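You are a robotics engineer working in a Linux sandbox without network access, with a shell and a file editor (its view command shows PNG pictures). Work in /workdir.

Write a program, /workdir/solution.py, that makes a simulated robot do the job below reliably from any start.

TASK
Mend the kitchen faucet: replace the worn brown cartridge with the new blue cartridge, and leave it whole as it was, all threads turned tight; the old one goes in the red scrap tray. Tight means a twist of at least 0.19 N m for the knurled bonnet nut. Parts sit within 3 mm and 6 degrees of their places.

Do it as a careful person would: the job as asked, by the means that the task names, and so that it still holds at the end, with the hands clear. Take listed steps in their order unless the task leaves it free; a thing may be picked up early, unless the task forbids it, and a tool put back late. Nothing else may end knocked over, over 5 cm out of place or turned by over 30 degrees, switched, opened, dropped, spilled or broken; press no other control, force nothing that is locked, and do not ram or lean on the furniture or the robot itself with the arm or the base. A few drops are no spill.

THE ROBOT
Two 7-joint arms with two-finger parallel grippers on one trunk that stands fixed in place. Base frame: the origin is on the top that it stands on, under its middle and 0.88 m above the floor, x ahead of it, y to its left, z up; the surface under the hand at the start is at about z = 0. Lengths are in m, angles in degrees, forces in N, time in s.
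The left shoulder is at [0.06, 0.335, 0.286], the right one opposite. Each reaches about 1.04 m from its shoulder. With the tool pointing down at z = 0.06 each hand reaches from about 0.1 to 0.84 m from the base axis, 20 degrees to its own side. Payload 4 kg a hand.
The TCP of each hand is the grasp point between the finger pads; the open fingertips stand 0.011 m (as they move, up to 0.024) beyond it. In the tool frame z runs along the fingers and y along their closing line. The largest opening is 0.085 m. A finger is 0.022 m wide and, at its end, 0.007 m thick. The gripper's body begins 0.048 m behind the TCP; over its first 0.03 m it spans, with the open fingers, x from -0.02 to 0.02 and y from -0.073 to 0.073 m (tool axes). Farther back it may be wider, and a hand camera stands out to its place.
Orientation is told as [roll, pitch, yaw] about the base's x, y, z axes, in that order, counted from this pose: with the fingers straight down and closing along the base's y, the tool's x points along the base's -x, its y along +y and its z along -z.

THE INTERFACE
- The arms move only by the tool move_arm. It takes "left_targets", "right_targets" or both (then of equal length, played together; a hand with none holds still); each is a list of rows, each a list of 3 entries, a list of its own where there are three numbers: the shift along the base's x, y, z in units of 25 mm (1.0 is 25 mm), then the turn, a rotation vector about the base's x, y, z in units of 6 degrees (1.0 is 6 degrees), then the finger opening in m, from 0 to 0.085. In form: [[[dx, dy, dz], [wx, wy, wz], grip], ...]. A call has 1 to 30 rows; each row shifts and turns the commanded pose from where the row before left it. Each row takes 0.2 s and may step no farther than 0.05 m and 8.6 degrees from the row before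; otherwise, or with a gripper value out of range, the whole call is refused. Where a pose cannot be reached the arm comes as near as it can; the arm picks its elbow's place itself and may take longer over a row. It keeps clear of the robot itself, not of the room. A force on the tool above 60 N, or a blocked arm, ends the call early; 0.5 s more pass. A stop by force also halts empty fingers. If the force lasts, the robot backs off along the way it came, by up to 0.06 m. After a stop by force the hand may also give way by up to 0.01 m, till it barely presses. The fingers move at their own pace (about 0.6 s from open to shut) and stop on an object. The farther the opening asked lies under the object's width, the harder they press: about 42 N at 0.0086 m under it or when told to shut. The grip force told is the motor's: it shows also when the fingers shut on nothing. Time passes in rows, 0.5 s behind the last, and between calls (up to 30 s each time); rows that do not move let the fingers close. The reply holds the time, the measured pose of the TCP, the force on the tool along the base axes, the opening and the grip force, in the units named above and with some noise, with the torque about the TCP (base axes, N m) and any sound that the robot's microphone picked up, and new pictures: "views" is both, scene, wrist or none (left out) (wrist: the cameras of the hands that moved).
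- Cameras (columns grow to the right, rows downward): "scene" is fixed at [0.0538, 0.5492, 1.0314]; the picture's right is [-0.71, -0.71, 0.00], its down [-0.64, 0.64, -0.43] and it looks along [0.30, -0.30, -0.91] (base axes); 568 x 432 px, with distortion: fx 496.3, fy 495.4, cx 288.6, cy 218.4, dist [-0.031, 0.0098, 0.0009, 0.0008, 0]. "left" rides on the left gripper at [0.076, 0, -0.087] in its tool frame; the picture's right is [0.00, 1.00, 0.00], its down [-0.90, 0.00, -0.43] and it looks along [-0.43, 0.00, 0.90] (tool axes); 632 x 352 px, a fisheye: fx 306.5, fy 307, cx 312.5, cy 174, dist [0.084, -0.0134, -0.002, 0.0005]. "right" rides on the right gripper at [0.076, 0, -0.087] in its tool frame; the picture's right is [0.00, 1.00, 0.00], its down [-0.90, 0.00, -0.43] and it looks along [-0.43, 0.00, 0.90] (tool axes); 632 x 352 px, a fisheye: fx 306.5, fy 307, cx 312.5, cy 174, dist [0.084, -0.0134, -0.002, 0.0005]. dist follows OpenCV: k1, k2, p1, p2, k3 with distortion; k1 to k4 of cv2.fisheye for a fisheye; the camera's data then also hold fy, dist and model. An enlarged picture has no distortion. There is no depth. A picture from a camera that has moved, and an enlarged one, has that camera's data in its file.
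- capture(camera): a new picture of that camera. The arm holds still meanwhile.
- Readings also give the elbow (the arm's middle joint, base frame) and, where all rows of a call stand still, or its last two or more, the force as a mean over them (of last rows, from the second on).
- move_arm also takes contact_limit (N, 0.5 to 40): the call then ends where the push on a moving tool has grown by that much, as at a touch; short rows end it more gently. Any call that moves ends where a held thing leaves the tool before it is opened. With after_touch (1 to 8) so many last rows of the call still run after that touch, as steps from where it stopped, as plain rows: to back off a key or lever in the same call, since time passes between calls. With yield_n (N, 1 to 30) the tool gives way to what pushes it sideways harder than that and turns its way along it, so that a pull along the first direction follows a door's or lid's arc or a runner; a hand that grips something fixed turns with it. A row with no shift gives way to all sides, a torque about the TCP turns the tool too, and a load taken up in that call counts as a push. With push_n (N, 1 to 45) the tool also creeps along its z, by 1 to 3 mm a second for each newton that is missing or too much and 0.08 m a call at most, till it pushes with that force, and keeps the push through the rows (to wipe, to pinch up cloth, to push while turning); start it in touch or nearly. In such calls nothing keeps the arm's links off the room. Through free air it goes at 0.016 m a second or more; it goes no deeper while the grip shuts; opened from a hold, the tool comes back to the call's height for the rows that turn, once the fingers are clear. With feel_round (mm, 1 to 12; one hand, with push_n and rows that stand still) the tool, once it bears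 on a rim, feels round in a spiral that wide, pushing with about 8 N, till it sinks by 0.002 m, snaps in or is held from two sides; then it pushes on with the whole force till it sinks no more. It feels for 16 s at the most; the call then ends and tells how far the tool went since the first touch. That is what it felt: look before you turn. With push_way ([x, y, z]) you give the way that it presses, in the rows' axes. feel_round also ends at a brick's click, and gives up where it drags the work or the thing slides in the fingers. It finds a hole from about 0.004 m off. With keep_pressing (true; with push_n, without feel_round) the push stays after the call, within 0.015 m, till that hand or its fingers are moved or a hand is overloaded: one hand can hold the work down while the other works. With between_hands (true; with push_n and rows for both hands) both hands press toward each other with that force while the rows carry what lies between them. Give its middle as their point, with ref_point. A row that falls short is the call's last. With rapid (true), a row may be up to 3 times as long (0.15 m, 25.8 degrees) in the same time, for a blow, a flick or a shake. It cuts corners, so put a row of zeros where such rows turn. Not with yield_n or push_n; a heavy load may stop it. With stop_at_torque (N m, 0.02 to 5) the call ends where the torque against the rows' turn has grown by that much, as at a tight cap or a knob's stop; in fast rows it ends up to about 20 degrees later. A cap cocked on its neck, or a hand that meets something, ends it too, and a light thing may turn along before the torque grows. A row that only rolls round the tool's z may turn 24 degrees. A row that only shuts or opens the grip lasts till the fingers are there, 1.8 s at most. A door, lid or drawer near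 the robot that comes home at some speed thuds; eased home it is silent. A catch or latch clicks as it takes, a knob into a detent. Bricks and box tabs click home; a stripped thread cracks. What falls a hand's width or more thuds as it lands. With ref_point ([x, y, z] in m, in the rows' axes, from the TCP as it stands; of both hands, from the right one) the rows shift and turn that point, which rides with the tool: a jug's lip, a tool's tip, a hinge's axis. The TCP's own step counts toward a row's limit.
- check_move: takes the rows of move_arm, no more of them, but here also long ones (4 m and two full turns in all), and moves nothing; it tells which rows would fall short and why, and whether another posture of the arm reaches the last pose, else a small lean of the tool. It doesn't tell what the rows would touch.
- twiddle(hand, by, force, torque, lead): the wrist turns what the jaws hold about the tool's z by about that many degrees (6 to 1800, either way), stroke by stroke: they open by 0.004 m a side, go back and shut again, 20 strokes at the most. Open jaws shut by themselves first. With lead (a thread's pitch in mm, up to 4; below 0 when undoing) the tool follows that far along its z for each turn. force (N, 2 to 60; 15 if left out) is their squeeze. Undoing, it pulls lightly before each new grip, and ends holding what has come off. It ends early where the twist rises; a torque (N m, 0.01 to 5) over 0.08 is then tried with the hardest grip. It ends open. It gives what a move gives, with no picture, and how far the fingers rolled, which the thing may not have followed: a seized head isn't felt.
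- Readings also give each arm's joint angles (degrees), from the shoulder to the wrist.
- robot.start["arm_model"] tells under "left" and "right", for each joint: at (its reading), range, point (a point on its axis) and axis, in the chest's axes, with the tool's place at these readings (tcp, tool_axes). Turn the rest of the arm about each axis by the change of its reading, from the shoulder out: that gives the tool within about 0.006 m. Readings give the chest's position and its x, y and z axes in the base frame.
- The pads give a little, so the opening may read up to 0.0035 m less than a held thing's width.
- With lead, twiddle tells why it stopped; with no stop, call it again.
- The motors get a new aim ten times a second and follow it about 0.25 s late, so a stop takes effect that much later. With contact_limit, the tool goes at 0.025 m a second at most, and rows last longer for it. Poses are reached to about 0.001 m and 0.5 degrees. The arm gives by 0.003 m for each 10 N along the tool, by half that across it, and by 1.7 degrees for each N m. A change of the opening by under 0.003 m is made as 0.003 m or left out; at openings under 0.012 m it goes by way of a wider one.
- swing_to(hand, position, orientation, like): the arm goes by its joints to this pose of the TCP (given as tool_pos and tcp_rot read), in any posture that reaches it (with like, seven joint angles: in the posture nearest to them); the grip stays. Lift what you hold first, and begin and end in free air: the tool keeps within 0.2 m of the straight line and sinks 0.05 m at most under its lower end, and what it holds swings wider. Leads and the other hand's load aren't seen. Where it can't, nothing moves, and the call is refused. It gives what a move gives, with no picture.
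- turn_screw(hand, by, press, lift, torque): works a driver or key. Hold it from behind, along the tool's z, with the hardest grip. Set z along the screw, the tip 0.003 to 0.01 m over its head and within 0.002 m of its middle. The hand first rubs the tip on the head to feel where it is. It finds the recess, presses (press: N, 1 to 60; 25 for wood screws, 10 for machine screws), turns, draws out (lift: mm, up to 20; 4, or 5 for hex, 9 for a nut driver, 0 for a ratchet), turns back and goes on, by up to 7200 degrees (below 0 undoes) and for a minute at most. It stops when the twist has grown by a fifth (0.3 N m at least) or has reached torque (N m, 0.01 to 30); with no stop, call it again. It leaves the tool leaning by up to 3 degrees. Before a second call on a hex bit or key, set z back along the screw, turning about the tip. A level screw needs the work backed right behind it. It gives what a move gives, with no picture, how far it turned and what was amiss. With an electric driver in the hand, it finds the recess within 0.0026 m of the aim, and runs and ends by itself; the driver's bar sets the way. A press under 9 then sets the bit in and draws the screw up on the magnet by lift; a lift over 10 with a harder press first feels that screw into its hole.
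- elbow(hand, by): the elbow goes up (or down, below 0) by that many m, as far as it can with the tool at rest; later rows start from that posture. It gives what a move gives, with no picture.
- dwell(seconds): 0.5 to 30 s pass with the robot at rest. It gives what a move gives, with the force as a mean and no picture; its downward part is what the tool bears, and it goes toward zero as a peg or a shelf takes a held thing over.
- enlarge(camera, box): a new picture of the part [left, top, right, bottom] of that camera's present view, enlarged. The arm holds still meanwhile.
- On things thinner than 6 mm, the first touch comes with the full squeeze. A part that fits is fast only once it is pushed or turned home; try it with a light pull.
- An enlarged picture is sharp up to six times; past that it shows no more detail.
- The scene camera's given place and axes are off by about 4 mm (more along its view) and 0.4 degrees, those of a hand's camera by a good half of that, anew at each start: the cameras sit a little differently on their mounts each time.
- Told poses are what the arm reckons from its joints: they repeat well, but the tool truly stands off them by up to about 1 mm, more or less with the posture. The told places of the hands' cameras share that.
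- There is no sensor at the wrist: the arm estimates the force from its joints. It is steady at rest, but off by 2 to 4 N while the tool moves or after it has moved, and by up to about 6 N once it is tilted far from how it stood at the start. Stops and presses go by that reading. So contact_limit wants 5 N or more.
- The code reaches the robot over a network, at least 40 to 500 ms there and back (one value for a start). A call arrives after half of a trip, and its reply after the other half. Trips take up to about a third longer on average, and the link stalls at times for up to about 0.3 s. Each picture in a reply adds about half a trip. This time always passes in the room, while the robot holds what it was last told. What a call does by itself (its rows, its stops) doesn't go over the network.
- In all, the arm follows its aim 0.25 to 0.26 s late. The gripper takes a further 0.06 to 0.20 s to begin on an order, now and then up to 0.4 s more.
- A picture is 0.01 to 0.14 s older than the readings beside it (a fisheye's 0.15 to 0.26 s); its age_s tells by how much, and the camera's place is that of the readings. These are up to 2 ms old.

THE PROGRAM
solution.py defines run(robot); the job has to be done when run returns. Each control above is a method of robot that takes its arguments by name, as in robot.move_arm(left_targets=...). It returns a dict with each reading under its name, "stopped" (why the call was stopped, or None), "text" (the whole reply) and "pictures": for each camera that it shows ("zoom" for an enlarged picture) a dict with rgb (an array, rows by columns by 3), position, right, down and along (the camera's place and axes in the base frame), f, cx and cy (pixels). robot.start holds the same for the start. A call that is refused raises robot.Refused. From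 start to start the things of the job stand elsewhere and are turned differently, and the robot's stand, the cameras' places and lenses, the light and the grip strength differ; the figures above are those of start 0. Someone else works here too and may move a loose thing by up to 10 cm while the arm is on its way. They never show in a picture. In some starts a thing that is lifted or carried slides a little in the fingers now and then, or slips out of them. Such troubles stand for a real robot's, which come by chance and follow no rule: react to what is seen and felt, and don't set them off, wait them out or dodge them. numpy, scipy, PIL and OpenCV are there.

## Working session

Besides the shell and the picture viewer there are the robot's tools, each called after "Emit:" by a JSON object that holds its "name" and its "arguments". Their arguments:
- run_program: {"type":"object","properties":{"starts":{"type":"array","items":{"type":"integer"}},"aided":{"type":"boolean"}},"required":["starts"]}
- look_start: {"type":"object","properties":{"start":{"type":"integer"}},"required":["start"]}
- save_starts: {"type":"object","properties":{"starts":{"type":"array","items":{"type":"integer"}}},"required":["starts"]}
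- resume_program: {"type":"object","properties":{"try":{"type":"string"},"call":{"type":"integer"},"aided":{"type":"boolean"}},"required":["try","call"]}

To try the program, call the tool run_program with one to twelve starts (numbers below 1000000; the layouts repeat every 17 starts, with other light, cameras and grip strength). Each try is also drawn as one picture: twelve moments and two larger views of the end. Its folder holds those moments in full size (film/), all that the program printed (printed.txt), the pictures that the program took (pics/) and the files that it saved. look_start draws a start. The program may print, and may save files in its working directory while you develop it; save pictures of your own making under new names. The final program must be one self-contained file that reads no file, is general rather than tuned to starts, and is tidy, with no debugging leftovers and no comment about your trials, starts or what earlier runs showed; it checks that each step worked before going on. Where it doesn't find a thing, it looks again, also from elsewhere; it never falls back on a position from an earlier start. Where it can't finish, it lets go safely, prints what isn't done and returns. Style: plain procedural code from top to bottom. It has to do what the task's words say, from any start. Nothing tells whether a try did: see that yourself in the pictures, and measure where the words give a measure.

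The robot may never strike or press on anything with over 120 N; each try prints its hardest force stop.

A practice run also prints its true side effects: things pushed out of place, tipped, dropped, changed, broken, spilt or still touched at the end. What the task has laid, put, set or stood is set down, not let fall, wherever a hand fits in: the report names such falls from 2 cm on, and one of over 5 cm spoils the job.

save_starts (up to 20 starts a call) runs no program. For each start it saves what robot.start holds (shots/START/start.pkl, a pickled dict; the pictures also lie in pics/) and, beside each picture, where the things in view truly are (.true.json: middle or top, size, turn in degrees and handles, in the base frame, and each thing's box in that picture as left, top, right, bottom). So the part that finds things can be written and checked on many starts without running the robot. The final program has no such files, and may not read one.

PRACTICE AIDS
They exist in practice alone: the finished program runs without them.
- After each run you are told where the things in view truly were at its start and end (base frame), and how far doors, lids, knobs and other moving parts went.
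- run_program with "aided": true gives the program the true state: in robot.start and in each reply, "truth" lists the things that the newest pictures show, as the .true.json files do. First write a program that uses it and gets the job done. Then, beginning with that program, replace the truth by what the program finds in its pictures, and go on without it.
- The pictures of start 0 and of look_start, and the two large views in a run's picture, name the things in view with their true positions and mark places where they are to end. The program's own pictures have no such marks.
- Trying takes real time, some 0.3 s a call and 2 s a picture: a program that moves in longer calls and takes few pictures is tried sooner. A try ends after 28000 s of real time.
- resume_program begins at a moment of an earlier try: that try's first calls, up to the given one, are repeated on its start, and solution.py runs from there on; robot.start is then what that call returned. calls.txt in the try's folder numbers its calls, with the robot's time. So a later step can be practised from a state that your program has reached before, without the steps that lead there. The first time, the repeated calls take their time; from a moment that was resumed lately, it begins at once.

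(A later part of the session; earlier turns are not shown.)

```bash
cd /workdir && ls && wc -l dev/src/*.py && cat dev/mk.sh && cat dev/src/1_geo.py dev/src/2_shapes.py
```

```text
dev
pics
runs
shots
solution.py
start0
  167 dev/src/1_geo.py
  126 dev/src/2_shapes.py
  212 dev/src/3_see.py
  166 dev/src/4_arm.py
  242 dev/src/5_find.py
  178 dev/src/6_move.py
  222 dev/src/7_job.py
 1313 total
cd /workdir; cat dev/src/*.py dev/trail.py > solution.py; python3 -m pyflakes solution.py 2>/dev/null | head; python3 -c "exec(open('solution.py').read())"
"""Replace the cartridge of a kitchen faucet.

The faucet is taken apart from the top, its parts are laid on the green mat, the worn cartridge is
set into the tray, and all is put together again round the new one. Parts are found by fitting
their outlines to the pictures of the hand's camera. One that has been moved or has slipped is
looked for, stood upright again and taken anew.

Lengths are in mm, angles in degrees, poses are 4 x 4 matrices in the robot's base frame. The bench
frame has its origin on the faucet's axis, x toward the wall and y toward the mat.
"""
from functools import lru_cache
from types import SimpleNamespace

import cv2
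import numpy as np
from scipy.spatial.transform import Rotation

S = SimpleNamespace()
UP = np.array([0., 0., 1.])


class Mishap(Exception):
    """A step went wrong and may be tried anew."""


class Stuck(Exception):
    """The job cannot go on."""


# ---------------------------------------------------------------- poses and solids

def pose(at=(0, 0, 0), yaw=0, pitch=0, roll=0):
    T = np.eye(4)
    T[:3, :3] = Rotation.from_euler('xyz', [roll, pitch, yaw], degrees=True).as_matrix()
    T[:3, 3] = at
    return T


def nudge(step):
    """The pose made of a shift and a rotation vector."""
    T = pose(step[:3])
    T[:3, :3] = Rotation.from_rotvec(step[3:], degrees=True).as_matrix()
    return T


def shifted(T, by):
    T = T.copy()
    T[:3, 3] += by
    return T


def inverse(T):
    return np.linalg.inv(T)


def apply(T, points):
    return np.asarray(points) @ T[:3, :3].T + T[:3, 3]


def norm(v):
    return np.sqrt(np.einsum('...i,...i', v, v))


def unit(v):
    return v / (norm(v)[..., None] + 1e-9)


def wrap(angle):
    return (angle + 180) % 360 - 180


def heading(v):
    return np.degrees(np.arctan2(v[1], v[0]))


def tilt(T):
    return angle_between(T[:3, 2], UP)


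def angle_between(a, b):
    return np.degrees(np.arccos(np.clip(unit(a) @ unit(b), -1, 1)))


def swing(a, b):
    """The least turn that takes direction a to b, as a rotation vector."""
    return unit(np.cross(a, b) + [1e-7, 0, 0]) * angle_between(a, b)


def turned(by):
    return nudge([0, 0, 0, *by])


def lattice(xs, ys, zs=0):
    return np.stack(np.meshgrid(xs, ys, zs, indexing='ij'), -1).astype(float)


def cylinder(radius, low, high, at=(0, 0), top=0., bottom=0., hollow=False):
    """An upright cylinder; top and bottom are the radii that its rims are rounded by."""
    T = pose((*at, (low + high) / 2))
    return SimpleNamespace(T=T, back=inverse(T), half=np.array([radius, radius, (high - low) / 2]),
                           round=True, top=top, bottom=bottom, hollow=hollow)


def box(xs, ys, zs, pitch=0, fillet=0., hollow=False):
    T = pose(np.mean([xs, ys, zs], axis=1), pitch=pitch)
    return SimpleNamespace(T=T, back=inverse(T), half=np.ptp([xs, ys, zs], axis=1) / 2,
                           round=False, top=fillet, bottom=fillet, hollow=hollow)


def distance(bodies, points):
    """Signed distance from points to the nearest of some (shape, pose) pairs."""
    nearest = np.full(points.shape[:-1], np.inf)
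    for shape, T in bodies:
        gap, back = np.inf, inverse(T)
        for solid in shape:
            x, y, z = apply(solid.back @ back, points.reshape(-1, 3)).T
            fillet = np.where(z > 0, solid.top, solid.bottom)
            sides = [np.hypot(x, y), abs(z)] if solid.round else [abs(x), abs(y), abs(z)]
            over = np.array(sides) - solid.half[-len(sides):, None] + fillet
            d = norm(np.maximum(over, 0).T) + np.minimum(over.max(0), 0) - fillet
            gap = np.maximum(gap, -d) if solid.hollow else np.minimum(gap, d)
        nearest = np.minimum(nearest, gap.reshape(nearest.shape))
    return nearest


def skin(shape):
    """Points spread over the outside of a shape."""
    points = []
    for solid in shape:
        if not solid.hollow:
            step = max(4, solid.half.min() / 2.5)
            grid = lattice(*[np.linspace(-1, 1, int(2 * h / step) + 2) for h in solid.half]).reshape(-1, 3)
            grid = grid[abs(grid).max(1) == 1]
            if solid.round:
                grid[:, :2] = unit(grid[:, :2]) * abs(grid[:, :2]).max(1, keepdims=True)
            points.append(apply(solid.T, grid * solid.half))
    return np.concatenate(points)


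def wires(shape, step):
    """The curves that edges in a picture come from, as rows of point, tangent and rounding radius."""
    rows = []
    for solid in shape:
        curves = []
        if solid.round:
            radius, _, half = solid.half
            angle = np.linspace(0, 2 * np.pi, int(2 * np.pi * radius / step) + 4, endpoint=False)
            out = np.stack([np.cos(angle), np.sin(angle), 0 * angle], 1)
            for side, fillet in ((1, solid.top), (-1, solid.bottom)):
                rim = out * (radius - fillet) + [0, 0, side * (half - fillet)]
                curves.append((rim, np.cross([0, 0, 1], out), fillet))
            heights = np.arange(solid.bottom - half + step / 2, half - solid.top, step)
            if not solid.hollow:
                curves.append((np.outer(heights, [0, 0, 1]), [0, 0, 1], radius))
        else:
            core = solid.half - solid.top
            for i, along in enumerate(np.eye(3)):
                line = np.outer(np.arange(step / 2 - core[i], core[i], step), along)
                for corner in ((0, 1, 1), (0, 1, -1), (0, -1, 1), (0, -1, -1)):
                    curves.append((line + np.roll(corner, i) * core, along, solid.top))
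        for points, tangent, fillet in curves:
            tangents = np.broadcast_to(tangent, points.shape) @ solid.T[:3, :3].T
            for radius in {fillet, -fillet}:
                rows.append(np.c_[apply(solid.T, points), tangents, np.full(len(points), radius)])
    return np.concatenate(rows)


# ---------------------------------------------------------------- what the things look like

def part(title, shape, seat, aside, bands, rests, flats=(), keyed=False):
    """A loose part, in a frame at the middle of its underside.

    `seat` is the height of that frame on the faucet, `aside` its place on the board. It can be gripped
    across `bands` (width, height), of which the first is the one to fit it by, and by `flats` (width,
    a frame whose y is the closing line). `rests` are those of its directions that may point up when
    it is not upright. A `keyed` part fits one way round only.
    """
    points = skin(shape)
    points = points[distance([(shape, np.eye(4))], points) < 2]
    return SimpleNamespace(title=title, shape=shape, skin=points, middle=UP * points[:, 2].mean(), seat=seat,
                           aside=aside, bands=bands, rests=np.array(rests), flats=flats, keyed=keyed,
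                           wires={step: wires(shape, step) for step in (1.5, 4)})


CARTRIDGE = [cylinder(17.5, 0, 11.4), cylinder(17.5, 11.4, 38.6), cylinder(16.7, 30, 39.5), cylinder(12, 39.5, 54),
             cylinder(10.5, 50, 55.5), box((-5.1, 5.1), (-5.1, 5.1), (55.5, 74)),
             box((-3.8, 3.8), (-3.8, 3.8), (70, 76)), box((-20.8, -17.3), (-3.1, 3.1), (10.2, 35.4))]
LEVER = [cylinder(19, 0, 25.4, top=3.6), box((-85.2, -16), (-7.5, 7.5), (22, 29.2), pitch=8.2, fillet=1.6),
         cylinder(2.9, 28.3, 28.4, at=(4, 5)), cylinder(2.9, 28.3, 28.4, at=(4, -5)),
         box((-5.2, 5.2), (-5.2, 5.2), (0, 17), hollow=True)]
DOME = [cylinder(28, 0, 49.3, top=8.5), cylinder(25.8, 0, 45.8, top=6, hollow=True),
        cylinder(13.4, 45.8, 49.3, hollow=True)]
NUT = [cylinder(25, 0, 41.2), cylinder(24.3, 30, 42), cylinder(22.2, 0, 37.6, hollow=True),
       cylinder(13.4, 37.6, 42, hollow=True)]
RING = [cylinder(18.3, 0, 8), cylinder(13.4, 0, 8, hollow=True)]
LEVER_ARM = pose((-42, 0, 24.4), pitch=8.2)
LYING, HEAD_DOWN = (-1, 0, 0), (0, 0, -1)
PARTS = {
    'lever': part('lever', LEVER, 137.2, (55, 315), [(38, 12), (38, 7), (38, 3)],
                  [(0.14, 1, 0), (0.14, -1, 0), (-0.1, 0, -1)],
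                  [(7.2, LEVER_ARM @ pose(roll=90)), (15, LEVER_ARM)], keyed=True),
    'dome': part('dome cover', DOME, 87, (55, 240), [(56, 24), (56, 32), (56, 16)], [LYING, HEAD_DOWN]),
    'nut': part('bonnet nut', NUT, 90, (25, 165), [(50, 21), (50, 30), (50, 12)], [LYING, HEAD_DOWN]),
    'ring': part('pressure ring', RING, 119, (-50, 165), [(36.6, 9.5), (36.6, 4)], [LYING]),
    **{name: part(title, CARTRIDGE, 79, (55, -165), [(24, 50), (35, 28), (35, 18)],
                  [LYING, (-1, 0, -0.33)], keyed=True)
       for name, title in (('old', 'worn cartridge'), ('new', 'new cartridge'))},
}
PITCH = 1.5

# What stands still, in the bench frame.
MAT = box((-130, 110), (130, 350), (0, 17))
FLOORS = [box((-500, 700), (-1200, 1200), (-200, 0)),               # bench top
          box((-140, 120), (-360, 360), (-50, 15)), MAT,            # job board
          box((-122, 62), (-112, 112), (0, 29)),                    # cleats
          box((-110, 50), (-100, 100), (0, 45)),                    # stone slab
          box((-143, -33), (377, 637), (-50, 16)),                  # panels beyond the board's ends
          box((-145, 63), (-655, -370), (-50, 19))]
FAUCET = [cylinder(33, 45, 50), cylinder(28, 45, 87), cylinder(21.5, 87, 101),
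          box((-138, -22), (-11, 11), (58, 84), pitch=10), cylinder(11, 62, 85, at=(-127, 0))]
AROUND = [box((-61, -9), (-198, -146), (15, 24)),                   # jig
          box((240, 260), (-190, 240), (-40, 300), pitch=36),       # leaflet
          box((140, 500), (-700, -270), (0, 145)),                  # tools behind the board
          box((5, 500), (540, 800), (0, 60)),                       # batteries
          box((165, 500), (-900, 900), (335, 365)),                 # shelf
          box((185, 500), (-900, 900), (365, 470))]                 # things on the shelf
TRAY = [box((-70, 70), (-55, 55), (0, 43)), box((-64, 64), (-49, 49), (19, 90), hollow=True)]
TRAY_FLOOR, TRAY_PLACE = 19, (-10, -290)
SPOTS = lattice(np.arange(-95, 76, 15), [-180, -165, -150, *np.arange(165, 316, 15)]).reshape(-1, 3)

# The robot, in the base frame.
SHOULDERS = {'left': np.array([60, 335, 286]), 'right': np.array([60, -335, 286])}
ROBOT = [cylinder(50, 0, 340, at=at[:2]) for at in SHOULDERS.values()] + [box((-400, 10), (-900, 900), (0, 900))]
UPPER_ARM, FOREARM, WRIST = 420.8, 314.4, 309.5


def reach(width):
    """How far the fingers' ends stand beyond the TCP."""
    return np.sqrt(57.15 ** 2 - (width / 2 - 5.1) ** 2) - 32.2


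@lru_cache(None)
def gripper(width):
    """The shape of the fingers at an opening, and points on the whole hand and wrist."""
    half, end = width / 2, -reach(width)
    shape = [box((-20, 20), (-half - 31, half + 31), (46, 80))]
    for side in (1, -1):
        shape += [box((-11, 11), (side * half, side * (half + 7.5)), (end, end + 40)),
                  box((-12, 12), (side * (half + 7.5), side * (half + 17)), (end + 15, end + 40)),
                  box((-20, 20), (side * max(half - 8, 0), side * (half + 31)), (end + 40, 46))]
    behind = [cylinder(42, 70, 145), cylinder(50, 145, 365), box((60, 100), (-21, 21), (77, 117), pitch=25.5),
              box((30, 84), (-48, 48), (142, 175))]
    return SimpleNamespace(shape=shape, skin=skin(shape + behind))


def floor_under(points):
    """The height of the surface under some points."""
    local, height = apply(inverse(S.bench), points), 0
    for solid in FLOORS:
        over = (abs(local - solid.T[:3, 3]) < solid.half)[..., :2].all(-1)
        height = np.maximum(height, over * (solid.T[2, 3] + solid.half[2]))
    return np.where(in_tray(points), TRAY_FLOOR, height)


def in_tray(points):
    return (abs(apply(inverse(S.tray), points)) < TRAY[1].half)[..., :2].all(-1)


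def other_parts(name=None):
    return [(PARTS[other].shape, T) for other, T in S.where.items() if other != name and T is not None]


def things(but=None):
    """What may hide a part or stand in the hand's way on the board."""
    return [(FAUCET, S.bench), (TRAY, S.tray), *other_parts(but)]


def room(but=None):
    return [(FLOORS + AROUND, S.bench), (ROBOT, np.eye(4)), *things(but)]


def seat(name):
    return S.bench @ pose(UP * PARTS[name].seat)


def centre(name, T):
    return apply(T, PARTS[name].middle)


def lowest(name, T):
    return apply(T, PARTS[name].skin)[:, 2].min()
```

```bash
cd /workdir && cat dev/src/3_see.py dev/src/4_arm.py
```

```text
# ---------------------------------------------------------------- outlines in pictures

FAINT = 0.015


def make_view(picture, mount=np.eye(4), hidden=()):
    """A picture with its camera's pose and its colour gradients; `hidden` are bodies that block it."""
    eye = np.eye(4)
    eye[:3] = np.transpose([picture['right'], picture['down'], picture['along'],
                            np.multiply(picture['position'], 1000)])
    shades = cv2.GaussianBlur(np.log(picture['rgb'].astype(np.float32) + 20), (0, 0), 1.0)
    slopes = [cv2.Sobel(shades, -1, i, 1 - i, scale=1 / 8) for i in (1, 0)]
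    return SimpleNamespace(picture=picture, shades=shades, slopes=slopes, eye=eye @ mount, hidden=hidden)


def project(view, points):
    picture = view.picture
    seen = (np.asarray(points) - view.eye[:3, 3]) @ view.eye[:3, :3]
    off_axis = norm(seen[..., :2]) + 1e-9
    angle = np.arctan2(off_axis, seen[..., 2])
    if picture.get('model') == 'fisheye':
        radius = angle * np.polyval([*picture['dist'][::-1], 1], np.minimum(angle, 1.4) ** 2)
    else:
        radius = np.tan(np.minimum(angle, 1.4))
        if picture.get('model') == 'radial':
            radius = radius * np.polyval([*picture['dist'][1::-1], 1], np.minimum(radius, 1) ** 2)
    focal = np.array([picture['f'], picture.get('fy', picture['f'])])
    return seen[..., :2] * (radius / off_axis)[..., None] * focal + [picture['cx'], picture['cy']]


def scale(view, point):
    """Pixels to the mm at a point."""
    return view.picture['f'] / norm(point - view.eye[:3, 3])


def within(view, pixels, margin=0):
    return ((pixels >= margin) & (pixels < np.subtract(view.picture['rgb'].shape[1::-1], 1 + margin))).all(-1)


def sample(image, pixels):
    """An image's values at a table of places."""
    return cv2.remap(image, pixels.astype(np.float32), None, cv2.INTER_LINEAR)


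def outline(name, T, view, step=1.5, others=()):
    """Points of a part that show as edges in a view, with their pixels and the edges' normals."""
    rows = PARTS[name].wires[step]
    points, tangents = apply(T, rows[:, :3]), rows[:, 3:6] @ T[:3, :3].T
    aside = np.cross(tangents, view.eye[:3, 3] - points)
    sine = np.minimum(abs(rows[:, 6:]) / norm(aside)[:, None], 1)
    points = points + unit(aside) * rows[:, 6:] * np.sqrt(1 - sine ** 2)
    points = points + np.cross(unit(aside), tangents) * abs(rows[:, 6:]) * sine
    bodies = [(PARTS[name].shape, T)]
    keep = (abs(distance(bodies, points)) < 0.25) & within(view, project(view, points), 3)
    points, tangents = points[keep], tangents[keep]
    rays = unit(view.eye[:3, 3] - points)
    for lengths in (np.arange(1, 6, 1.5), np.arange(7, 70, 2.5)):
        keep = distance(bodies, points[:, None] + rays[:, None] * lengths[:, None]).min(1) > -0.15
        points, tangents, rays = points[keep], tangents[keep], rays[keep]
    blockers = [*others, *view.hidden]
    if blockers:
        span = norm(view.eye[:3, 3] - points)[:, None, None] - 40
        steps = np.linspace(0.2, 1, 24)[:, None] ** 2
        keep = distance(blockers, points[:, None] + rays[:, None] * span * steps).min(1) > 0
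        points, tangents = points[keep], tangents[keep]
    pixels = project(view, points)
    return points, pixels, unit(project(view, points + 0.1 * tangents) - pixels) @ [[0, 1], [-1, 0]]


def edges_near(view, pixels, normals, span):
    """Edges that cross each normal within `span` pixels: their offsets and their strengths, 0 to 1."""
    offsets = np.arange(-np.ceil(span) - 1, np.ceil(span) + 2)
    places = pixels[:, None] + normals[:, None] * offsets[:, None]
    gx, gy = (sample(slope, places) for slope in view.slopes)
    nx, ny = normals.T[:, :, None, None]
    across, along = norm(gx * nx + gy * ny), norm(gy * nx - gx * ny)
    before, here, after = across[:, :-2], across[:, 1:-1], across[:, 2:]
    peak = (here > before) & (here >= after)
    clear = np.maximum(here - 1.5 * along[:, 1:-1], 0)
    fraction = 0.5 * (after - before) / np.maximum(2 * here - before - after, 1e-6)
    return offsets[1:-1] + fraction * peak, peak * clear ** 2 / (clear ** 2 + FAINT ** 2)


def refine(name, T, views, spread, others=(), axes=np.eye(4), camera_spread=()):
    """Move a part's pose till its outline lies on the pictures' edges.

    `spread` tells how far the pose may be off along and about the `axes`. With `camera_spread`,
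    the way that the camera sits on the hand is fitted too, and put right.
    """
    spread = np.r_[spread, camera_spread] + 1e-6
    basis = [nudge(0.01 * axis) for axis in np.eye(6)]
    total = np.zeros(len(spread))
    for span in (3, 1.5, 0.8, 0.5):
        frame = shifted(axes, centre(name, T) - axes[:3, 3])
        slopes, offsets, strengths = [], [], []
        for view in views:
            points, pixels, normals = outline(name, T, view, others=others)
            if len(points):
                size = scale(view, T[:3, 3])
                moves = [frame @ step @ inverse(frame) for step in basis]
                moves += [view.eye @ inverse(step) @ inverse(view.eye) for step in basis]
                moved = np.array([project(view, apply(move, points)) for move in moves[:len(spread)]])
                slopes.append(((moved - pixels) * normals).sum(-1).T / (0.01 * size))
                offset, strength = edges_near(view, pixels, normals, 2 * span * size)
                offsets.append(offset / size)
                strengths.append(strength)
        if not slopes:
            break
        step = np.zeros(len(spread))
        for width in np.linspace(0.8, 0.4, 5) * span:
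            matrix, pull = np.diag(spread ** -2), -total * spread ** -2
            for slope, offset, strength in zip(slopes, offsets, strengths):
                weight = strength * np.exp(-0.5 * ((offset - (slope @ step)[:, None]) / width) ** 2)
                weight /= (weight.sum(1, keepdims=True) + 0.3) * (2 * span) ** 2
                matrix = matrix + (slope.T * weight.sum(1)) @ slope
                pull = pull + slope.T @ (weight * offset).sum(1)
            step = np.linalg.solve(matrix, pull)
        total += step
        T = frame @ nudge(step[:6]) @ inverse(frame) @ T
        if len(camera_spread):
            S.mount = S.mount @ nudge(step[6:])
            for view in views:
                view.eye = view.eye @ nudge(step[6:])
    return T


def support(name, T, views, others=()):
    """How well the pictures bear out the visible outline of a part, 0 to 1."""
    total, count = 0, 20
    for view in views:
        points, pixels, normals = outline(name, T, view, others=others)
        if len(points):
            width = max(0.5 * scale(view, T[:3, 3]), 0.8)
            offset, strength = edges_near(view, pixels, normals, 2 * width)
            total += (strength * np.exp(-0.5 * (offset / width) ** 2)).max(1).sum()
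            count += len(points)
    return total / count


def slide(name, guesses, shifts, views, others=()):
    """Each guessed pose, moved by that one of the shifts with which it roughly matches best; the best first."""
    fields = []
    for view in views:
        gx, gy = view.slopes
        xx, yy, xy = (gx * gx).sum(-1), (gy * gy).sum(-1), (gx * gy).sum(-1)
        directions = np.dstack([xx - yy, 2 * xy]) / (xx + yy + FAINT ** 2)[..., None]
        fields.append(cv2.GaussianBlur(directions, (0, 0), 1.8 * scale(view, guesses[0][:3, 3])))
    ranked = []
    for T in guesses:
        total, count = np.zeros(len(shifts)), 30
        for view, field in zip(views, fields):
            points, _, normals = outline(name, T, view, 4, others)
            if len(points):
                nx, ny = normals.T
                found = sample(field, project(view, points + shifts[:, None]))
                total += (found * np.transpose([nx * nx - ny * ny, 2 * nx * ny])).sum((1, 2))
                count += len(points)
        ranked.append((total.max() / count, shifted(T, shifts[total.argmax()])))
    return [T for _, T in sorted(ranked, key=lambda entry: -entry[0])]


# ---------------------------------------------------------------- colours in pictures

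def tint(view, colour):
    """Where a picture is red, green or blue, 0 to 1."""
    red, green, blue = np.moveaxis(view.shades, -1, 0)
    lead = {'red': red - green - 0.55, 'green': np.minimum(green - red, green - blue - 0.03), 'blue': blue - red - 0.1}
    return np.clip(lead[colour] / 0.1, 0, 1)


def spread_over(points, views, images):
    """What each view's image holds at a table of points."""
    return np.array([sample(image, project(view, points)) for view, image in zip(views, images)])


def patch(views, colour, frame, grid, half):
    """At each point of a 4 mm grid: how well a rectangle of that colour, with no more of it round, fits there."""
    plan = spread_over(apply(frame, grid), views, [tint(view, colour) for view in views]).max(0)
    sizes = [tuple(int(h / 4 + rim) * 2 + 1 for h in half[1::-1]) for rim in (0, 8)]
    inner, outer = (cv2.boxFilter(plan, -1, size, normalize=False) for size in sizes)
    return (2 * inner - outer) / np.prod(sizes[0])


def best_place(frames, grid, score):
    """The best score over a grid in each of some frames, and the pose at which it is reached."""
    best = -np.inf, None
    for frame in frames:
        scores = score(frame)
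        if scores.max() > best[0]:
            best = scores.max(), frame @ pose(grid.reshape(-1, 3)[scores.argmax()])
    return best


def spot_bench(views):
    """The bench frame by the green mat and the red tray, and how well they show, 0 to 1."""
    grid = lattice(np.arange(-100, 900, 4), np.arange(-1000, 1000, 4))[:, :, 0]

    def score(frame):
        return (0.7 * patch(views, 'green', frame, grid + [*MAT.T[:2, 3], 17], MAT.half)
                + 0.3 * patch(views, 'red', frame, grid + [*TRAY_PLACE, 33], TRAY[0].half))

    rough = best_place([pose(yaw=yaw) for yaw in range(-40, 41, 5)], grid, score)[1]
    return best_place([pose(yaw=heading(rough[:, 0]) + yaw) for yaw in range(-4, 5)], grid, score)


def spot_tray(views):
    """The tray's frame, and how well it shows, 0 to 1."""
    grid = lattice(np.arange(-260, 260, 4), np.arange(-260, 260, 4))[:, :, 0]
    return best_place([S.tray @ pose(yaw=yaw) for yaw in range(-90, 90, 5)], grid,
                      lambda frame: patch(views, 'red', frame, grid + UP * 40, TRAY[0].half))


# ---------------------------------------------------------------- the arm

MARGIN = 12
SHORTEST_SPAN = 252


def read(what):
    return S.reading[f'{S.hand}_{what}']


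def opening():
    return 1000 * read('width')


def hand_pose():
    """The hand's frame: at the TCP, x toward the camera, y along the closing line, z up the arm."""
    roll, pitch, yaw = read('tcp_rot')
    return pose(np.multiply(read('tool_pos'), 1000), yaw, pitch, roll) @ pose(yaw=180)


def held_pose():
    return hand_pose() @ S.held.inside


def split(T):
    """An orientation as a yaw and the lean that follows it."""
    lean = swing(UP, T[:3, 2])
    return heading((turned(-lean) @ T)[:, 0]), lean


def posture(T):
    """With the elbow up and the hand at T: the span from shoulder to wrist, the wrist's bend and its roll."""
    out = apply(T, UP * WRIST) - SHOULDERS[S.hand]
    span, way = norm(out), unit(out)
    along = (UPPER_ARM ** 2 - FOREARM ** 2 + span ** 2) / (2 * span)
    elbow = way * along + unit(UP - way * way[2]) * np.sqrt(max(UPPER_ARM ** 2 - along ** 2, 0))
    forearm, ahead = unit(out - elbow), unit(out * [1, 1, 0])
    steadied = forearm + ahead * max(0.35 - forearm @ ahead, 0)
    return span, angle_between(forearm, -T[:3, 2]), -heading(steadied @ T[:3, :3])


def reachable(T):
    span, bend, roll = posture(T)
    return SHORTEST_SPAN < span < 715 and bend < 110 and abs(roll) < 145


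def clearance(T, width, bodies, load=None):
    """How near the hand at T, with what it carries, comes to some bodies."""
    points = gripper(round(width)).skin
    if load is not None:
        points = np.r_[points, apply(load.inside, PARTS[load.name].skin)]
    return distance(bodies, apply(T, points)).min()


def play(steps, still=2, **options):
    """Move by steps of shift and turn, then stand still. Tells whether one of the options ended it."""
    rows = [[(np.array(step[:3]) / 25).tolist(), (np.array(step[3:]) / 6).tolist(), S.grip / 1000]
            for step in [*steps, *np.zeros((still, 6))]]
    for first in range(0, len(rows), 30):
        S.reading = S.robot.move_arm(**{f'{S.hand}_targets': rows[first:first + 30]}, **options)
        if S.held and opening() < S.held.width - 6:
            name, S.held = S.held.name, None
            raise Mishap(f'the {PARTS[name].title} slipped out of the fingers')
        if S.reading['stopped'] and not options:
            raise Mishap(S.reading['stopped'])
        if S.reading['stopped']:
            return True
    return False


def steps_through(poses, stride):
    steps, last = [], hand_pose()
    for T in poses:
        shift = T[:3, 3] - last[:3, 3]
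        turn = Rotation.from_matrix(T[:3, :3] @ last[:3, :3].T).as_rotvec(degrees=True)
        count = int(max(norm(shift) / stride, norm(turn) / 8.2)) + 1
        steps += [np.r_[shift, turn] / count] * count
        last = T
    return steps


def off_by(T):
    """How far the hand is from a pose, a degree counting as a mm."""
    change = inverse(T) @ hand_pose()
    return max(norm(change[:3, 3]), np.degrees(Rotation.from_matrix(change[:3, :3]).magnitude()))


def go(T, stride=25, **options):
    return play(steps_through([T], stride), **options)


def settle(T, tolerance=0.35):
    for _ in range(2):
        if off_by(T) > tolerance:
            go(T)
    if off_by(T) > 4:
        raise Mishap('the hand cannot get to where it should')


def fingers(width):
    S.grip = float(np.clip(width, 0, 85))
    play([], still=1)


def straight_line(start, roll, goal):
    """Poses from start to goal, turning the way that the wrist's roll allows, and the roll at the end."""
    (yaw, lean), (last_yaw, last_lean) = split(start), split(goal)
    first = np.r_[start[:3, 3], lean, yaw]
    lines = []
    for turn in wrap(last_yaw - yaw) + np.array([0, -360, 360]):
        change = np.r_[goal[:3, 3] - start[:3, 3], last_lean - lean, turn]
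        count = int(max(norm(change[:3]) / 24, norm(change[3:]) / 8)) + 2
        line = [nudge(key[:6]) @ pose(yaw=key[6]) for key in np.linspace(first, first + change, count)]
        rolls = [posture(T)[2] for T in line]
        lines.append((line, roll + wrap(np.diff(rolls)).sum()))
    return min(lines, key=lambda entry: abs(entry[1]))


def route(goals):
    """A low, free way through some poses, or None."""
    bodies, line = room(), [hand_pose()]
    roll = read('joint angles')[6] * (-1 if S.hand == 'left' else 1)
    for goal in goals:
        leg, roll = straight_line(line[-1], roll, goal)
        line += leg[1:]
    lifts = np.zeros(len(line))
    for i, T in enumerate(line):
        while True:
            raised = shifted(T, UP * lifts[i])
            lacking = max(MARGIN - clearance(raised, opening(), bodies, S.held), SHORTEST_SPAN - posture(raised)[0])
            if lacking <= 0:
                break
            lifts[i] += lacking + 3
            if lifts[i] > 330:
                return None
    levels = np.array([T[2, 3] for T in line])
    heights = levels + lifts
    for i in np.flatnonzero(lifts):
        heights[max(i - 1, 0):i + 2] = np.maximum(heights[max(i - 1, 0):i + 2], levels[i] + lifts[i])
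    heights = np.minimum(np.maximum.accumulate(heights), np.maximum.accumulate(heights[::-1])[::-1])
    way = [shifted(T, UP * rise) for T, rise in zip(line, heights - levels)]
    free = all(clearance(T, opening(), bodies, S.held) > 3 for T in way)
    return [way[0], *way, way[-1], goals[-1]] if free else None


def travel(goal, tolerance=2):
    way = route([goal]) or route([S.bench @ pose((-20, 0, 280)), goal])
    if way is None:
        raise Mishap('there is no free way for the hand')
    play(steps_through(way, 30))
    settle(goal, tolerance)


def free_for_travel(T, width, bodies, load=None):
    return reachable(T) and clearance(T, width, bodies, load) > MARGIN


def park(hand, yaw):
    """Move a hand out to its own side, for a bench that is turned by `yaw`."""
    S.hand, S.grip = hand, 85
    here, shoulder = hand_pose(), SHOULDERS[hand]
    place = apply(pose(shoulder, yaw), (220, 120 * np.sign(shoulder[1]), 135))
    turn = heading(place - shoulder) - heading(here[:3, 3] - shoulder)
    go(shifted(pose(yaw=turn) @ shifted(here, -here[:3, 3]), place), 35)
```

```bash
cd /workdir && cat dev/src/5_find.py
```

```text
# ---------------------------------------------------------------- looking for things

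SURE = 0.55
RESTING = (2, 2, 1, 0.5, 0.5, 3)
ON_AXIS = (0.5, 0.5, 4, 1.5, 1.5, 3)
ANYHOW = (5, 5, 5, 12, 12, 12)


def look(point=None, radius=55):
    """A picture by the hand's camera: all of it, or enlarged round a point."""
    if point is None:
        picture = S.robot.capture(camera=S.hand)['pictures'][S.hand]
    else:
        camera = SimpleNamespace(picture=S.lens, eye=hand_pose() @ S.camera)
        size = np.subtract(S.lens['rgb'].shape[1::-1], 1)
        half = int(np.clip(radius * scale(camera, point), 53, size[1] / 2))
        middle = np.clip(project(camera, point), half, size - half).astype(int)
        frame = np.r_[middle - half, middle + half].tolist()
        picture = S.robot.enlarge(camera=S.hand, box=frame)['pictures']['zoom']
    return make_view(picture, S.mount, [(gripper(round(opening())).shape, hand_pose())])


def aim(point, yaw, pitch, height):
    """The hand's pose, at a height, from which its camera looks straight at a point."""
    T = pose(yaw=heading(S.bench[:, 0]) + yaw, pitch=pitch)
    eye = T @ S.camera
    back = (height + eye[2, 3] - point[2]) / eye[2, 2]
    return shifted(T, point + back * eye[:3, 2] - eye[:3, 3])


def look_round(point, radius):
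    """Enlarged pictures of a point from three sides."""
    bodies = room()
    options = [aim(point, yaw, pitch, height) for height in (max(point[2] + 130, 220), 300)
               for pitch in (0, -15, -30) for yaw in (0, -60, 60, -115, 115)]
    sights = []
    for T in options:
        sight = (T @ S.camera)[:3, 3] - point
        ray = point + np.outer(np.linspace(0.15, 1, 30), sight)
        if free_for_travel(T, 85, bodies) and distance([(AROUND, S.bench)], ray).min() > 0:
            sights.append((T, sight))
    chosen = sights[:1]
    while 0 < len(chosen) < 3:
        chosen.append(max(sights, key=lambda one: min(angle_between(one[1], other[1]) for other in chosen)))
    views = []
    for T, _ in sorted(chosen, key=lambda one: posture(one[0])[2]):
        travel(T)
        views.append(look(point, radius))
    return views


def survey():
    """Wide pictures of the whole board, always from the same poses."""
    fingers(85)
    views = []
    for y, yaw in ((-250, 0), (0, 0), (250, 0), (150, -90), (-120, 90)):
        travel(S.bench @ pose((-30, y, 310), yaw, -10), 0.5)
        views.append(look())
    return views


def blot(view, bodies, image):
    """Clear an image where some bodies are."""
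    for shape, T in bodies:
        hull = cv2.convexHull(project(view, apply(T, skin(shape))).astype(np.int32))
        cv2.fillConvexPoly(image, hull, 0)
        cv2.polylines(image, [hull], True, 0, 5)
    return image


def changes(view, before):
    """Where a picture differs from an earlier one from the same pose, 0 to 1."""
    now = view.shades - np.median(view.shades - before.shades, axis=(0, 1)).astype(np.float32)
    near = np.ones((3, 3), np.uint8)
    beyond = np.maximum(now - cv2.dilate(before.shades, near), cv2.erode(before.shades, near) - now)
    return np.clip((beyond.max(-1) - 0.08) / 0.3, 0, 1)


def likely_places(name, views):
    """Where a survey shows something blue, for the new cartridge, or else something that was not there."""
    grid = apply(S.bench, lattice(np.arange(-330, 260, 4), np.arange(-600, 600, 4))[:, :, 0])
    grid[..., 2] = floor_under(grid) + 15
    known = other_parts(name) + ([] if name == 'new' else S.first_parts)
    counts = [blot(view, known, np.ones(view.shades.shape[:2], np.float32)) for view in views]
    signs = [count * (tint(view, 'blue') if name == 'new' else changes(view, before))
             for view, before, count in zip(views, S.first_views, counts)]
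    heat = spread_over(grid, views, signs).sum(0) / (spread_over(grid, views, counts).sum(0) + 1)
    heat = cv2.GaussianBlur(heat, (0, 0), 3)
    for _ in range(5):
        place = grid.reshape(-1, 3)[heat.argmax()]
        if heat.max() > 0.02:
            yield place
        heat[norm(grid - place) < 50] = 0


def looks_blue(name, T, views):
    body = apply(T, [[[0, 0, z] for z in range(12, 40, 2)]])
    return spread_over(body, views, [tint(view, 'blue') for view in views]).mean() > 0.25


def best_fit(name, guesses, views, spread, axes=np.eye(4)):
    """The best supported of the poses that some guesses lead to, and its support."""
    others = things(name)
    fits = [refine(name, T, views, spread, others, axes) for T in guesses]
    return max(((T, support(name, T, views, others)) for T in fits), key=lambda fit: fit[1])


def find_rib(name, T, views):
    """A cartridge's pose with the right turn about its own axis."""
    spins = [T @ pose(yaw=spin) for spin in range(0, 360, 6)]
    marks = np.array([support(name, spun, views) for spun in spins]).reshape(4, -1)
    return best_fit(name, spins[marks.sum(0).argmax()::marks.shape[1]], views, (1, 1, 1, 2, 2, 5), T)


def identify(name, point, views):
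    """The pose of a part that lies anyhow near a point or sits on the faucet, and its support."""
    part, others = PARTS[name], things(name)
    shifts = lattice(np.arange(-36, 37, 3), np.arange(-36, 37, 3), (0, 8)).reshape(-1, 3)
    shifts[:, 2] += floor_under(point + shifts) - floor_under(point)
    guesses = []
    for up in (UP, *part.rests):
        yaws = range(0, 360, 10) if name == 'lever' or abs(up[2]) < 1 else [0]
        lying = [S.bench @ pose(yaw=yaw) @ turned(swing(up, UP)) for yaw in yaws]
        lying = [shifted(T, [*(point - centre(name, T))[:2], floor_under(point) - lowest(name, T)]) for T in lying]
        guesses += slide(name, lying, shifts, views, others)[:3]
    if norm(point[:2] - S.bench[:2, 3]) < 40:
        leans = [(0, 0, 0)] + [(12 * np.cos(way), 12 * np.sin(way), 0) for way in np.arange(6) * np.pi / 3]
        perched = [seat(name) @ turned(lean) for lean in leans]
        shifts = lattice(np.arange(-9, 10, 3), np.arange(-9, 10, 3), np.arange(0, 70, 3)).reshape(-1, 3)
        guesses += [seat(name), *slide(name, perched, shifts, views, others)[:3]]
    T, _ = best_fit(name, guesses, views, ANYHOW)
    if part.shape is not CARTRIDGE:
        return best_fit(name, [T], views, ANYHOW)
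    T, mark = find_rib(name, T, views)
    return T, mark * (looks_blue(name, T, views) == (name == 'new'))


def inspect(name, point):
    """Look for a part at a point; tells whether it is there."""
    views = look_round(point, 95)
    if views:
        T, mark = identify(name, point, views)
        if mark > SURE:
            S.where[name] = T
    return S.where[name] is not None


def locate(name):
    """The pose of a part, which is looked for if it is not known."""
    if S.where[name] is not None:
        return S.where[name]
    fingers(85)
    hint = S.hints.pop(name, None)
    if hint is not None and inspect(name, hint):
        return S.where[name]
    for _ in range(2):
        for place in [*likely_places(name, survey()), centre(name, seat(name))]:
            if inspect(name, place):
                return S.where[name]
    raise Stuck(f'the {PARTS[name].title} is nowhere to be seen')


def confirm(name, T, spread=RESTING):
    """See from where the hand is that a part is at T, and return its exact pose."""
    S.where[name] = None
    view = look(centre(name, T))
    found, mark = best_fit(name, [T], [view], spread)
    if mark < SURE or norm(centre(name, found) - centre(name, T)) > 6:
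        raise Mishap(f'the {PARTS[name].title} is not where it was')
    S.where[name] = found
    S.hints.pop(name, None)
    return found


def check_hold():
    """See how the part sits between the fingers; it may have slid."""
    name, T, hand = S.held.name, held_pose(), hand_pose()
    views = [look(centre(name, T))]
    shifts = lattice(np.arange(-10, 11, 2), 0, np.arange(-16, 7, 2)).reshape(-1, 3) @ hand[:3, :3].T
    pads = hand @ pose(UP * (8 - reach(S.held.width)))
    swung = [pads @ pose(pitch=pitch) @ inverse(pads) @ T for pitch in range(-32, 33, 8)]
    found, mark = best_fit(name, [T], views, (2, 1, 2, 0.5, 2, 2), hand)
    slid, slid_mark = best_fit(name, slide(name, swung, shifts, views)[:3], views, (2, 1, 2, 0.5, 5, 2), hand)
    if slid_mark > mark + 0.05:
        found, mark = slid, slid_mark
    if mark > 0.4:
        S.held.inside = inverse(hand) @ found


def find_bench():
    """Find the job board, choose the arm that works there, and move the other one away."""
    pictures = S.robot.start['pictures']
    mark, S.bench = spot_bench([make_view(picture) for picture in pictures.values()])
    if mark < 0.4:
        for hand in SHOULDERS:
            park(hand, 0)
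        mark, S.bench = spot_bench([make_view(S.robot.capture(camera=name)['pictures'][name]) for name in pictures])
    if mark < 0.25:
        raise Stuck('the job board is nowhere to be seen')
    worker, idle = ('left', 'right') if S.bench[1, 3] > 0 else ('right', 'left')
    park(idle, heading(S.bench[:, 0]))
    S.hand, S.lens = worker, pictures[worker]
    reading, S.reading = S.reading, S.robot.start
    S.camera = inverse(hand_pose()) @ make_view(S.lens).eye
    S.reading = reading
    under_shelf = apply(inverse(S.bench), hand_pose()[:3, 3])[0]
    go(shifted(hand_pose(), -max(under_shelf, 0) * S.bench[:3, 0]))
    S.tray = S.bench @ pose((*TRAY_PLACE, 0))
    S.where.update({name: seat(name) for name in ('lever', 'dome')})


def find_faucet():
    """Set the bench frame on the faucet's axis by the lever, and learn how the camera sits on the hand."""
    travel(S.bench @ pose((-30, 0, 310), 0, -10))
    S.bench = spot_bench([look()])[1]
    views = look_round(centre('lever', seat('lever')), 95)
    shifts = lattice(np.arange(-30, 31, 2), np.arange(-30, 31, 2)).reshape(-1, 3)
    guesses = slide('lever', [seat('lever') @ pose(yaw=yaw) for yaw in range(-12, 13, 4)], shifts, views)
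    lever, mark = best_fit('lever', guesses[:3], views, (4, 4, 2, 0, 0, 4))
    if mark < 0.3:
        raise Stuck('the faucet is not found')
    views = []
    for yaw, height in ((110, 290), (110, 205), (0, 205), (-110, 205), (-110, 290), (0, 290)):
        travel(pose((*lever[:2, 3], height), heading(lever[:, 0]) + yaw))
        views.append(look(centre('lever', lever), 45))
    for _ in range(2):
        lever = refine('lever', lever, views, (3, 3, 1, 0, 0, 3), camera_spread=(2, 2, 2, 0.3, 0.3, 0.3))
    if support('lever', lever, views) < SURE:
        raise Stuck('the faucet cannot be made out')
    S.bench = pose((*lever[:2, 3], 0), heading(lever[:, 0]))
    S.where.update({name: seat(name) for name in PARTS if name != 'new'})


def find_tray(views):
    """Update the tray's place; tells how far off it was."""
    mark, found = spot_tray(views)
    if mark < 0.4:
        raise Mishap('the tray is not in sight')
    moved, S.tray = norm(found[:3, 3] - S.tray[:3, 3]), found
    return moved
```

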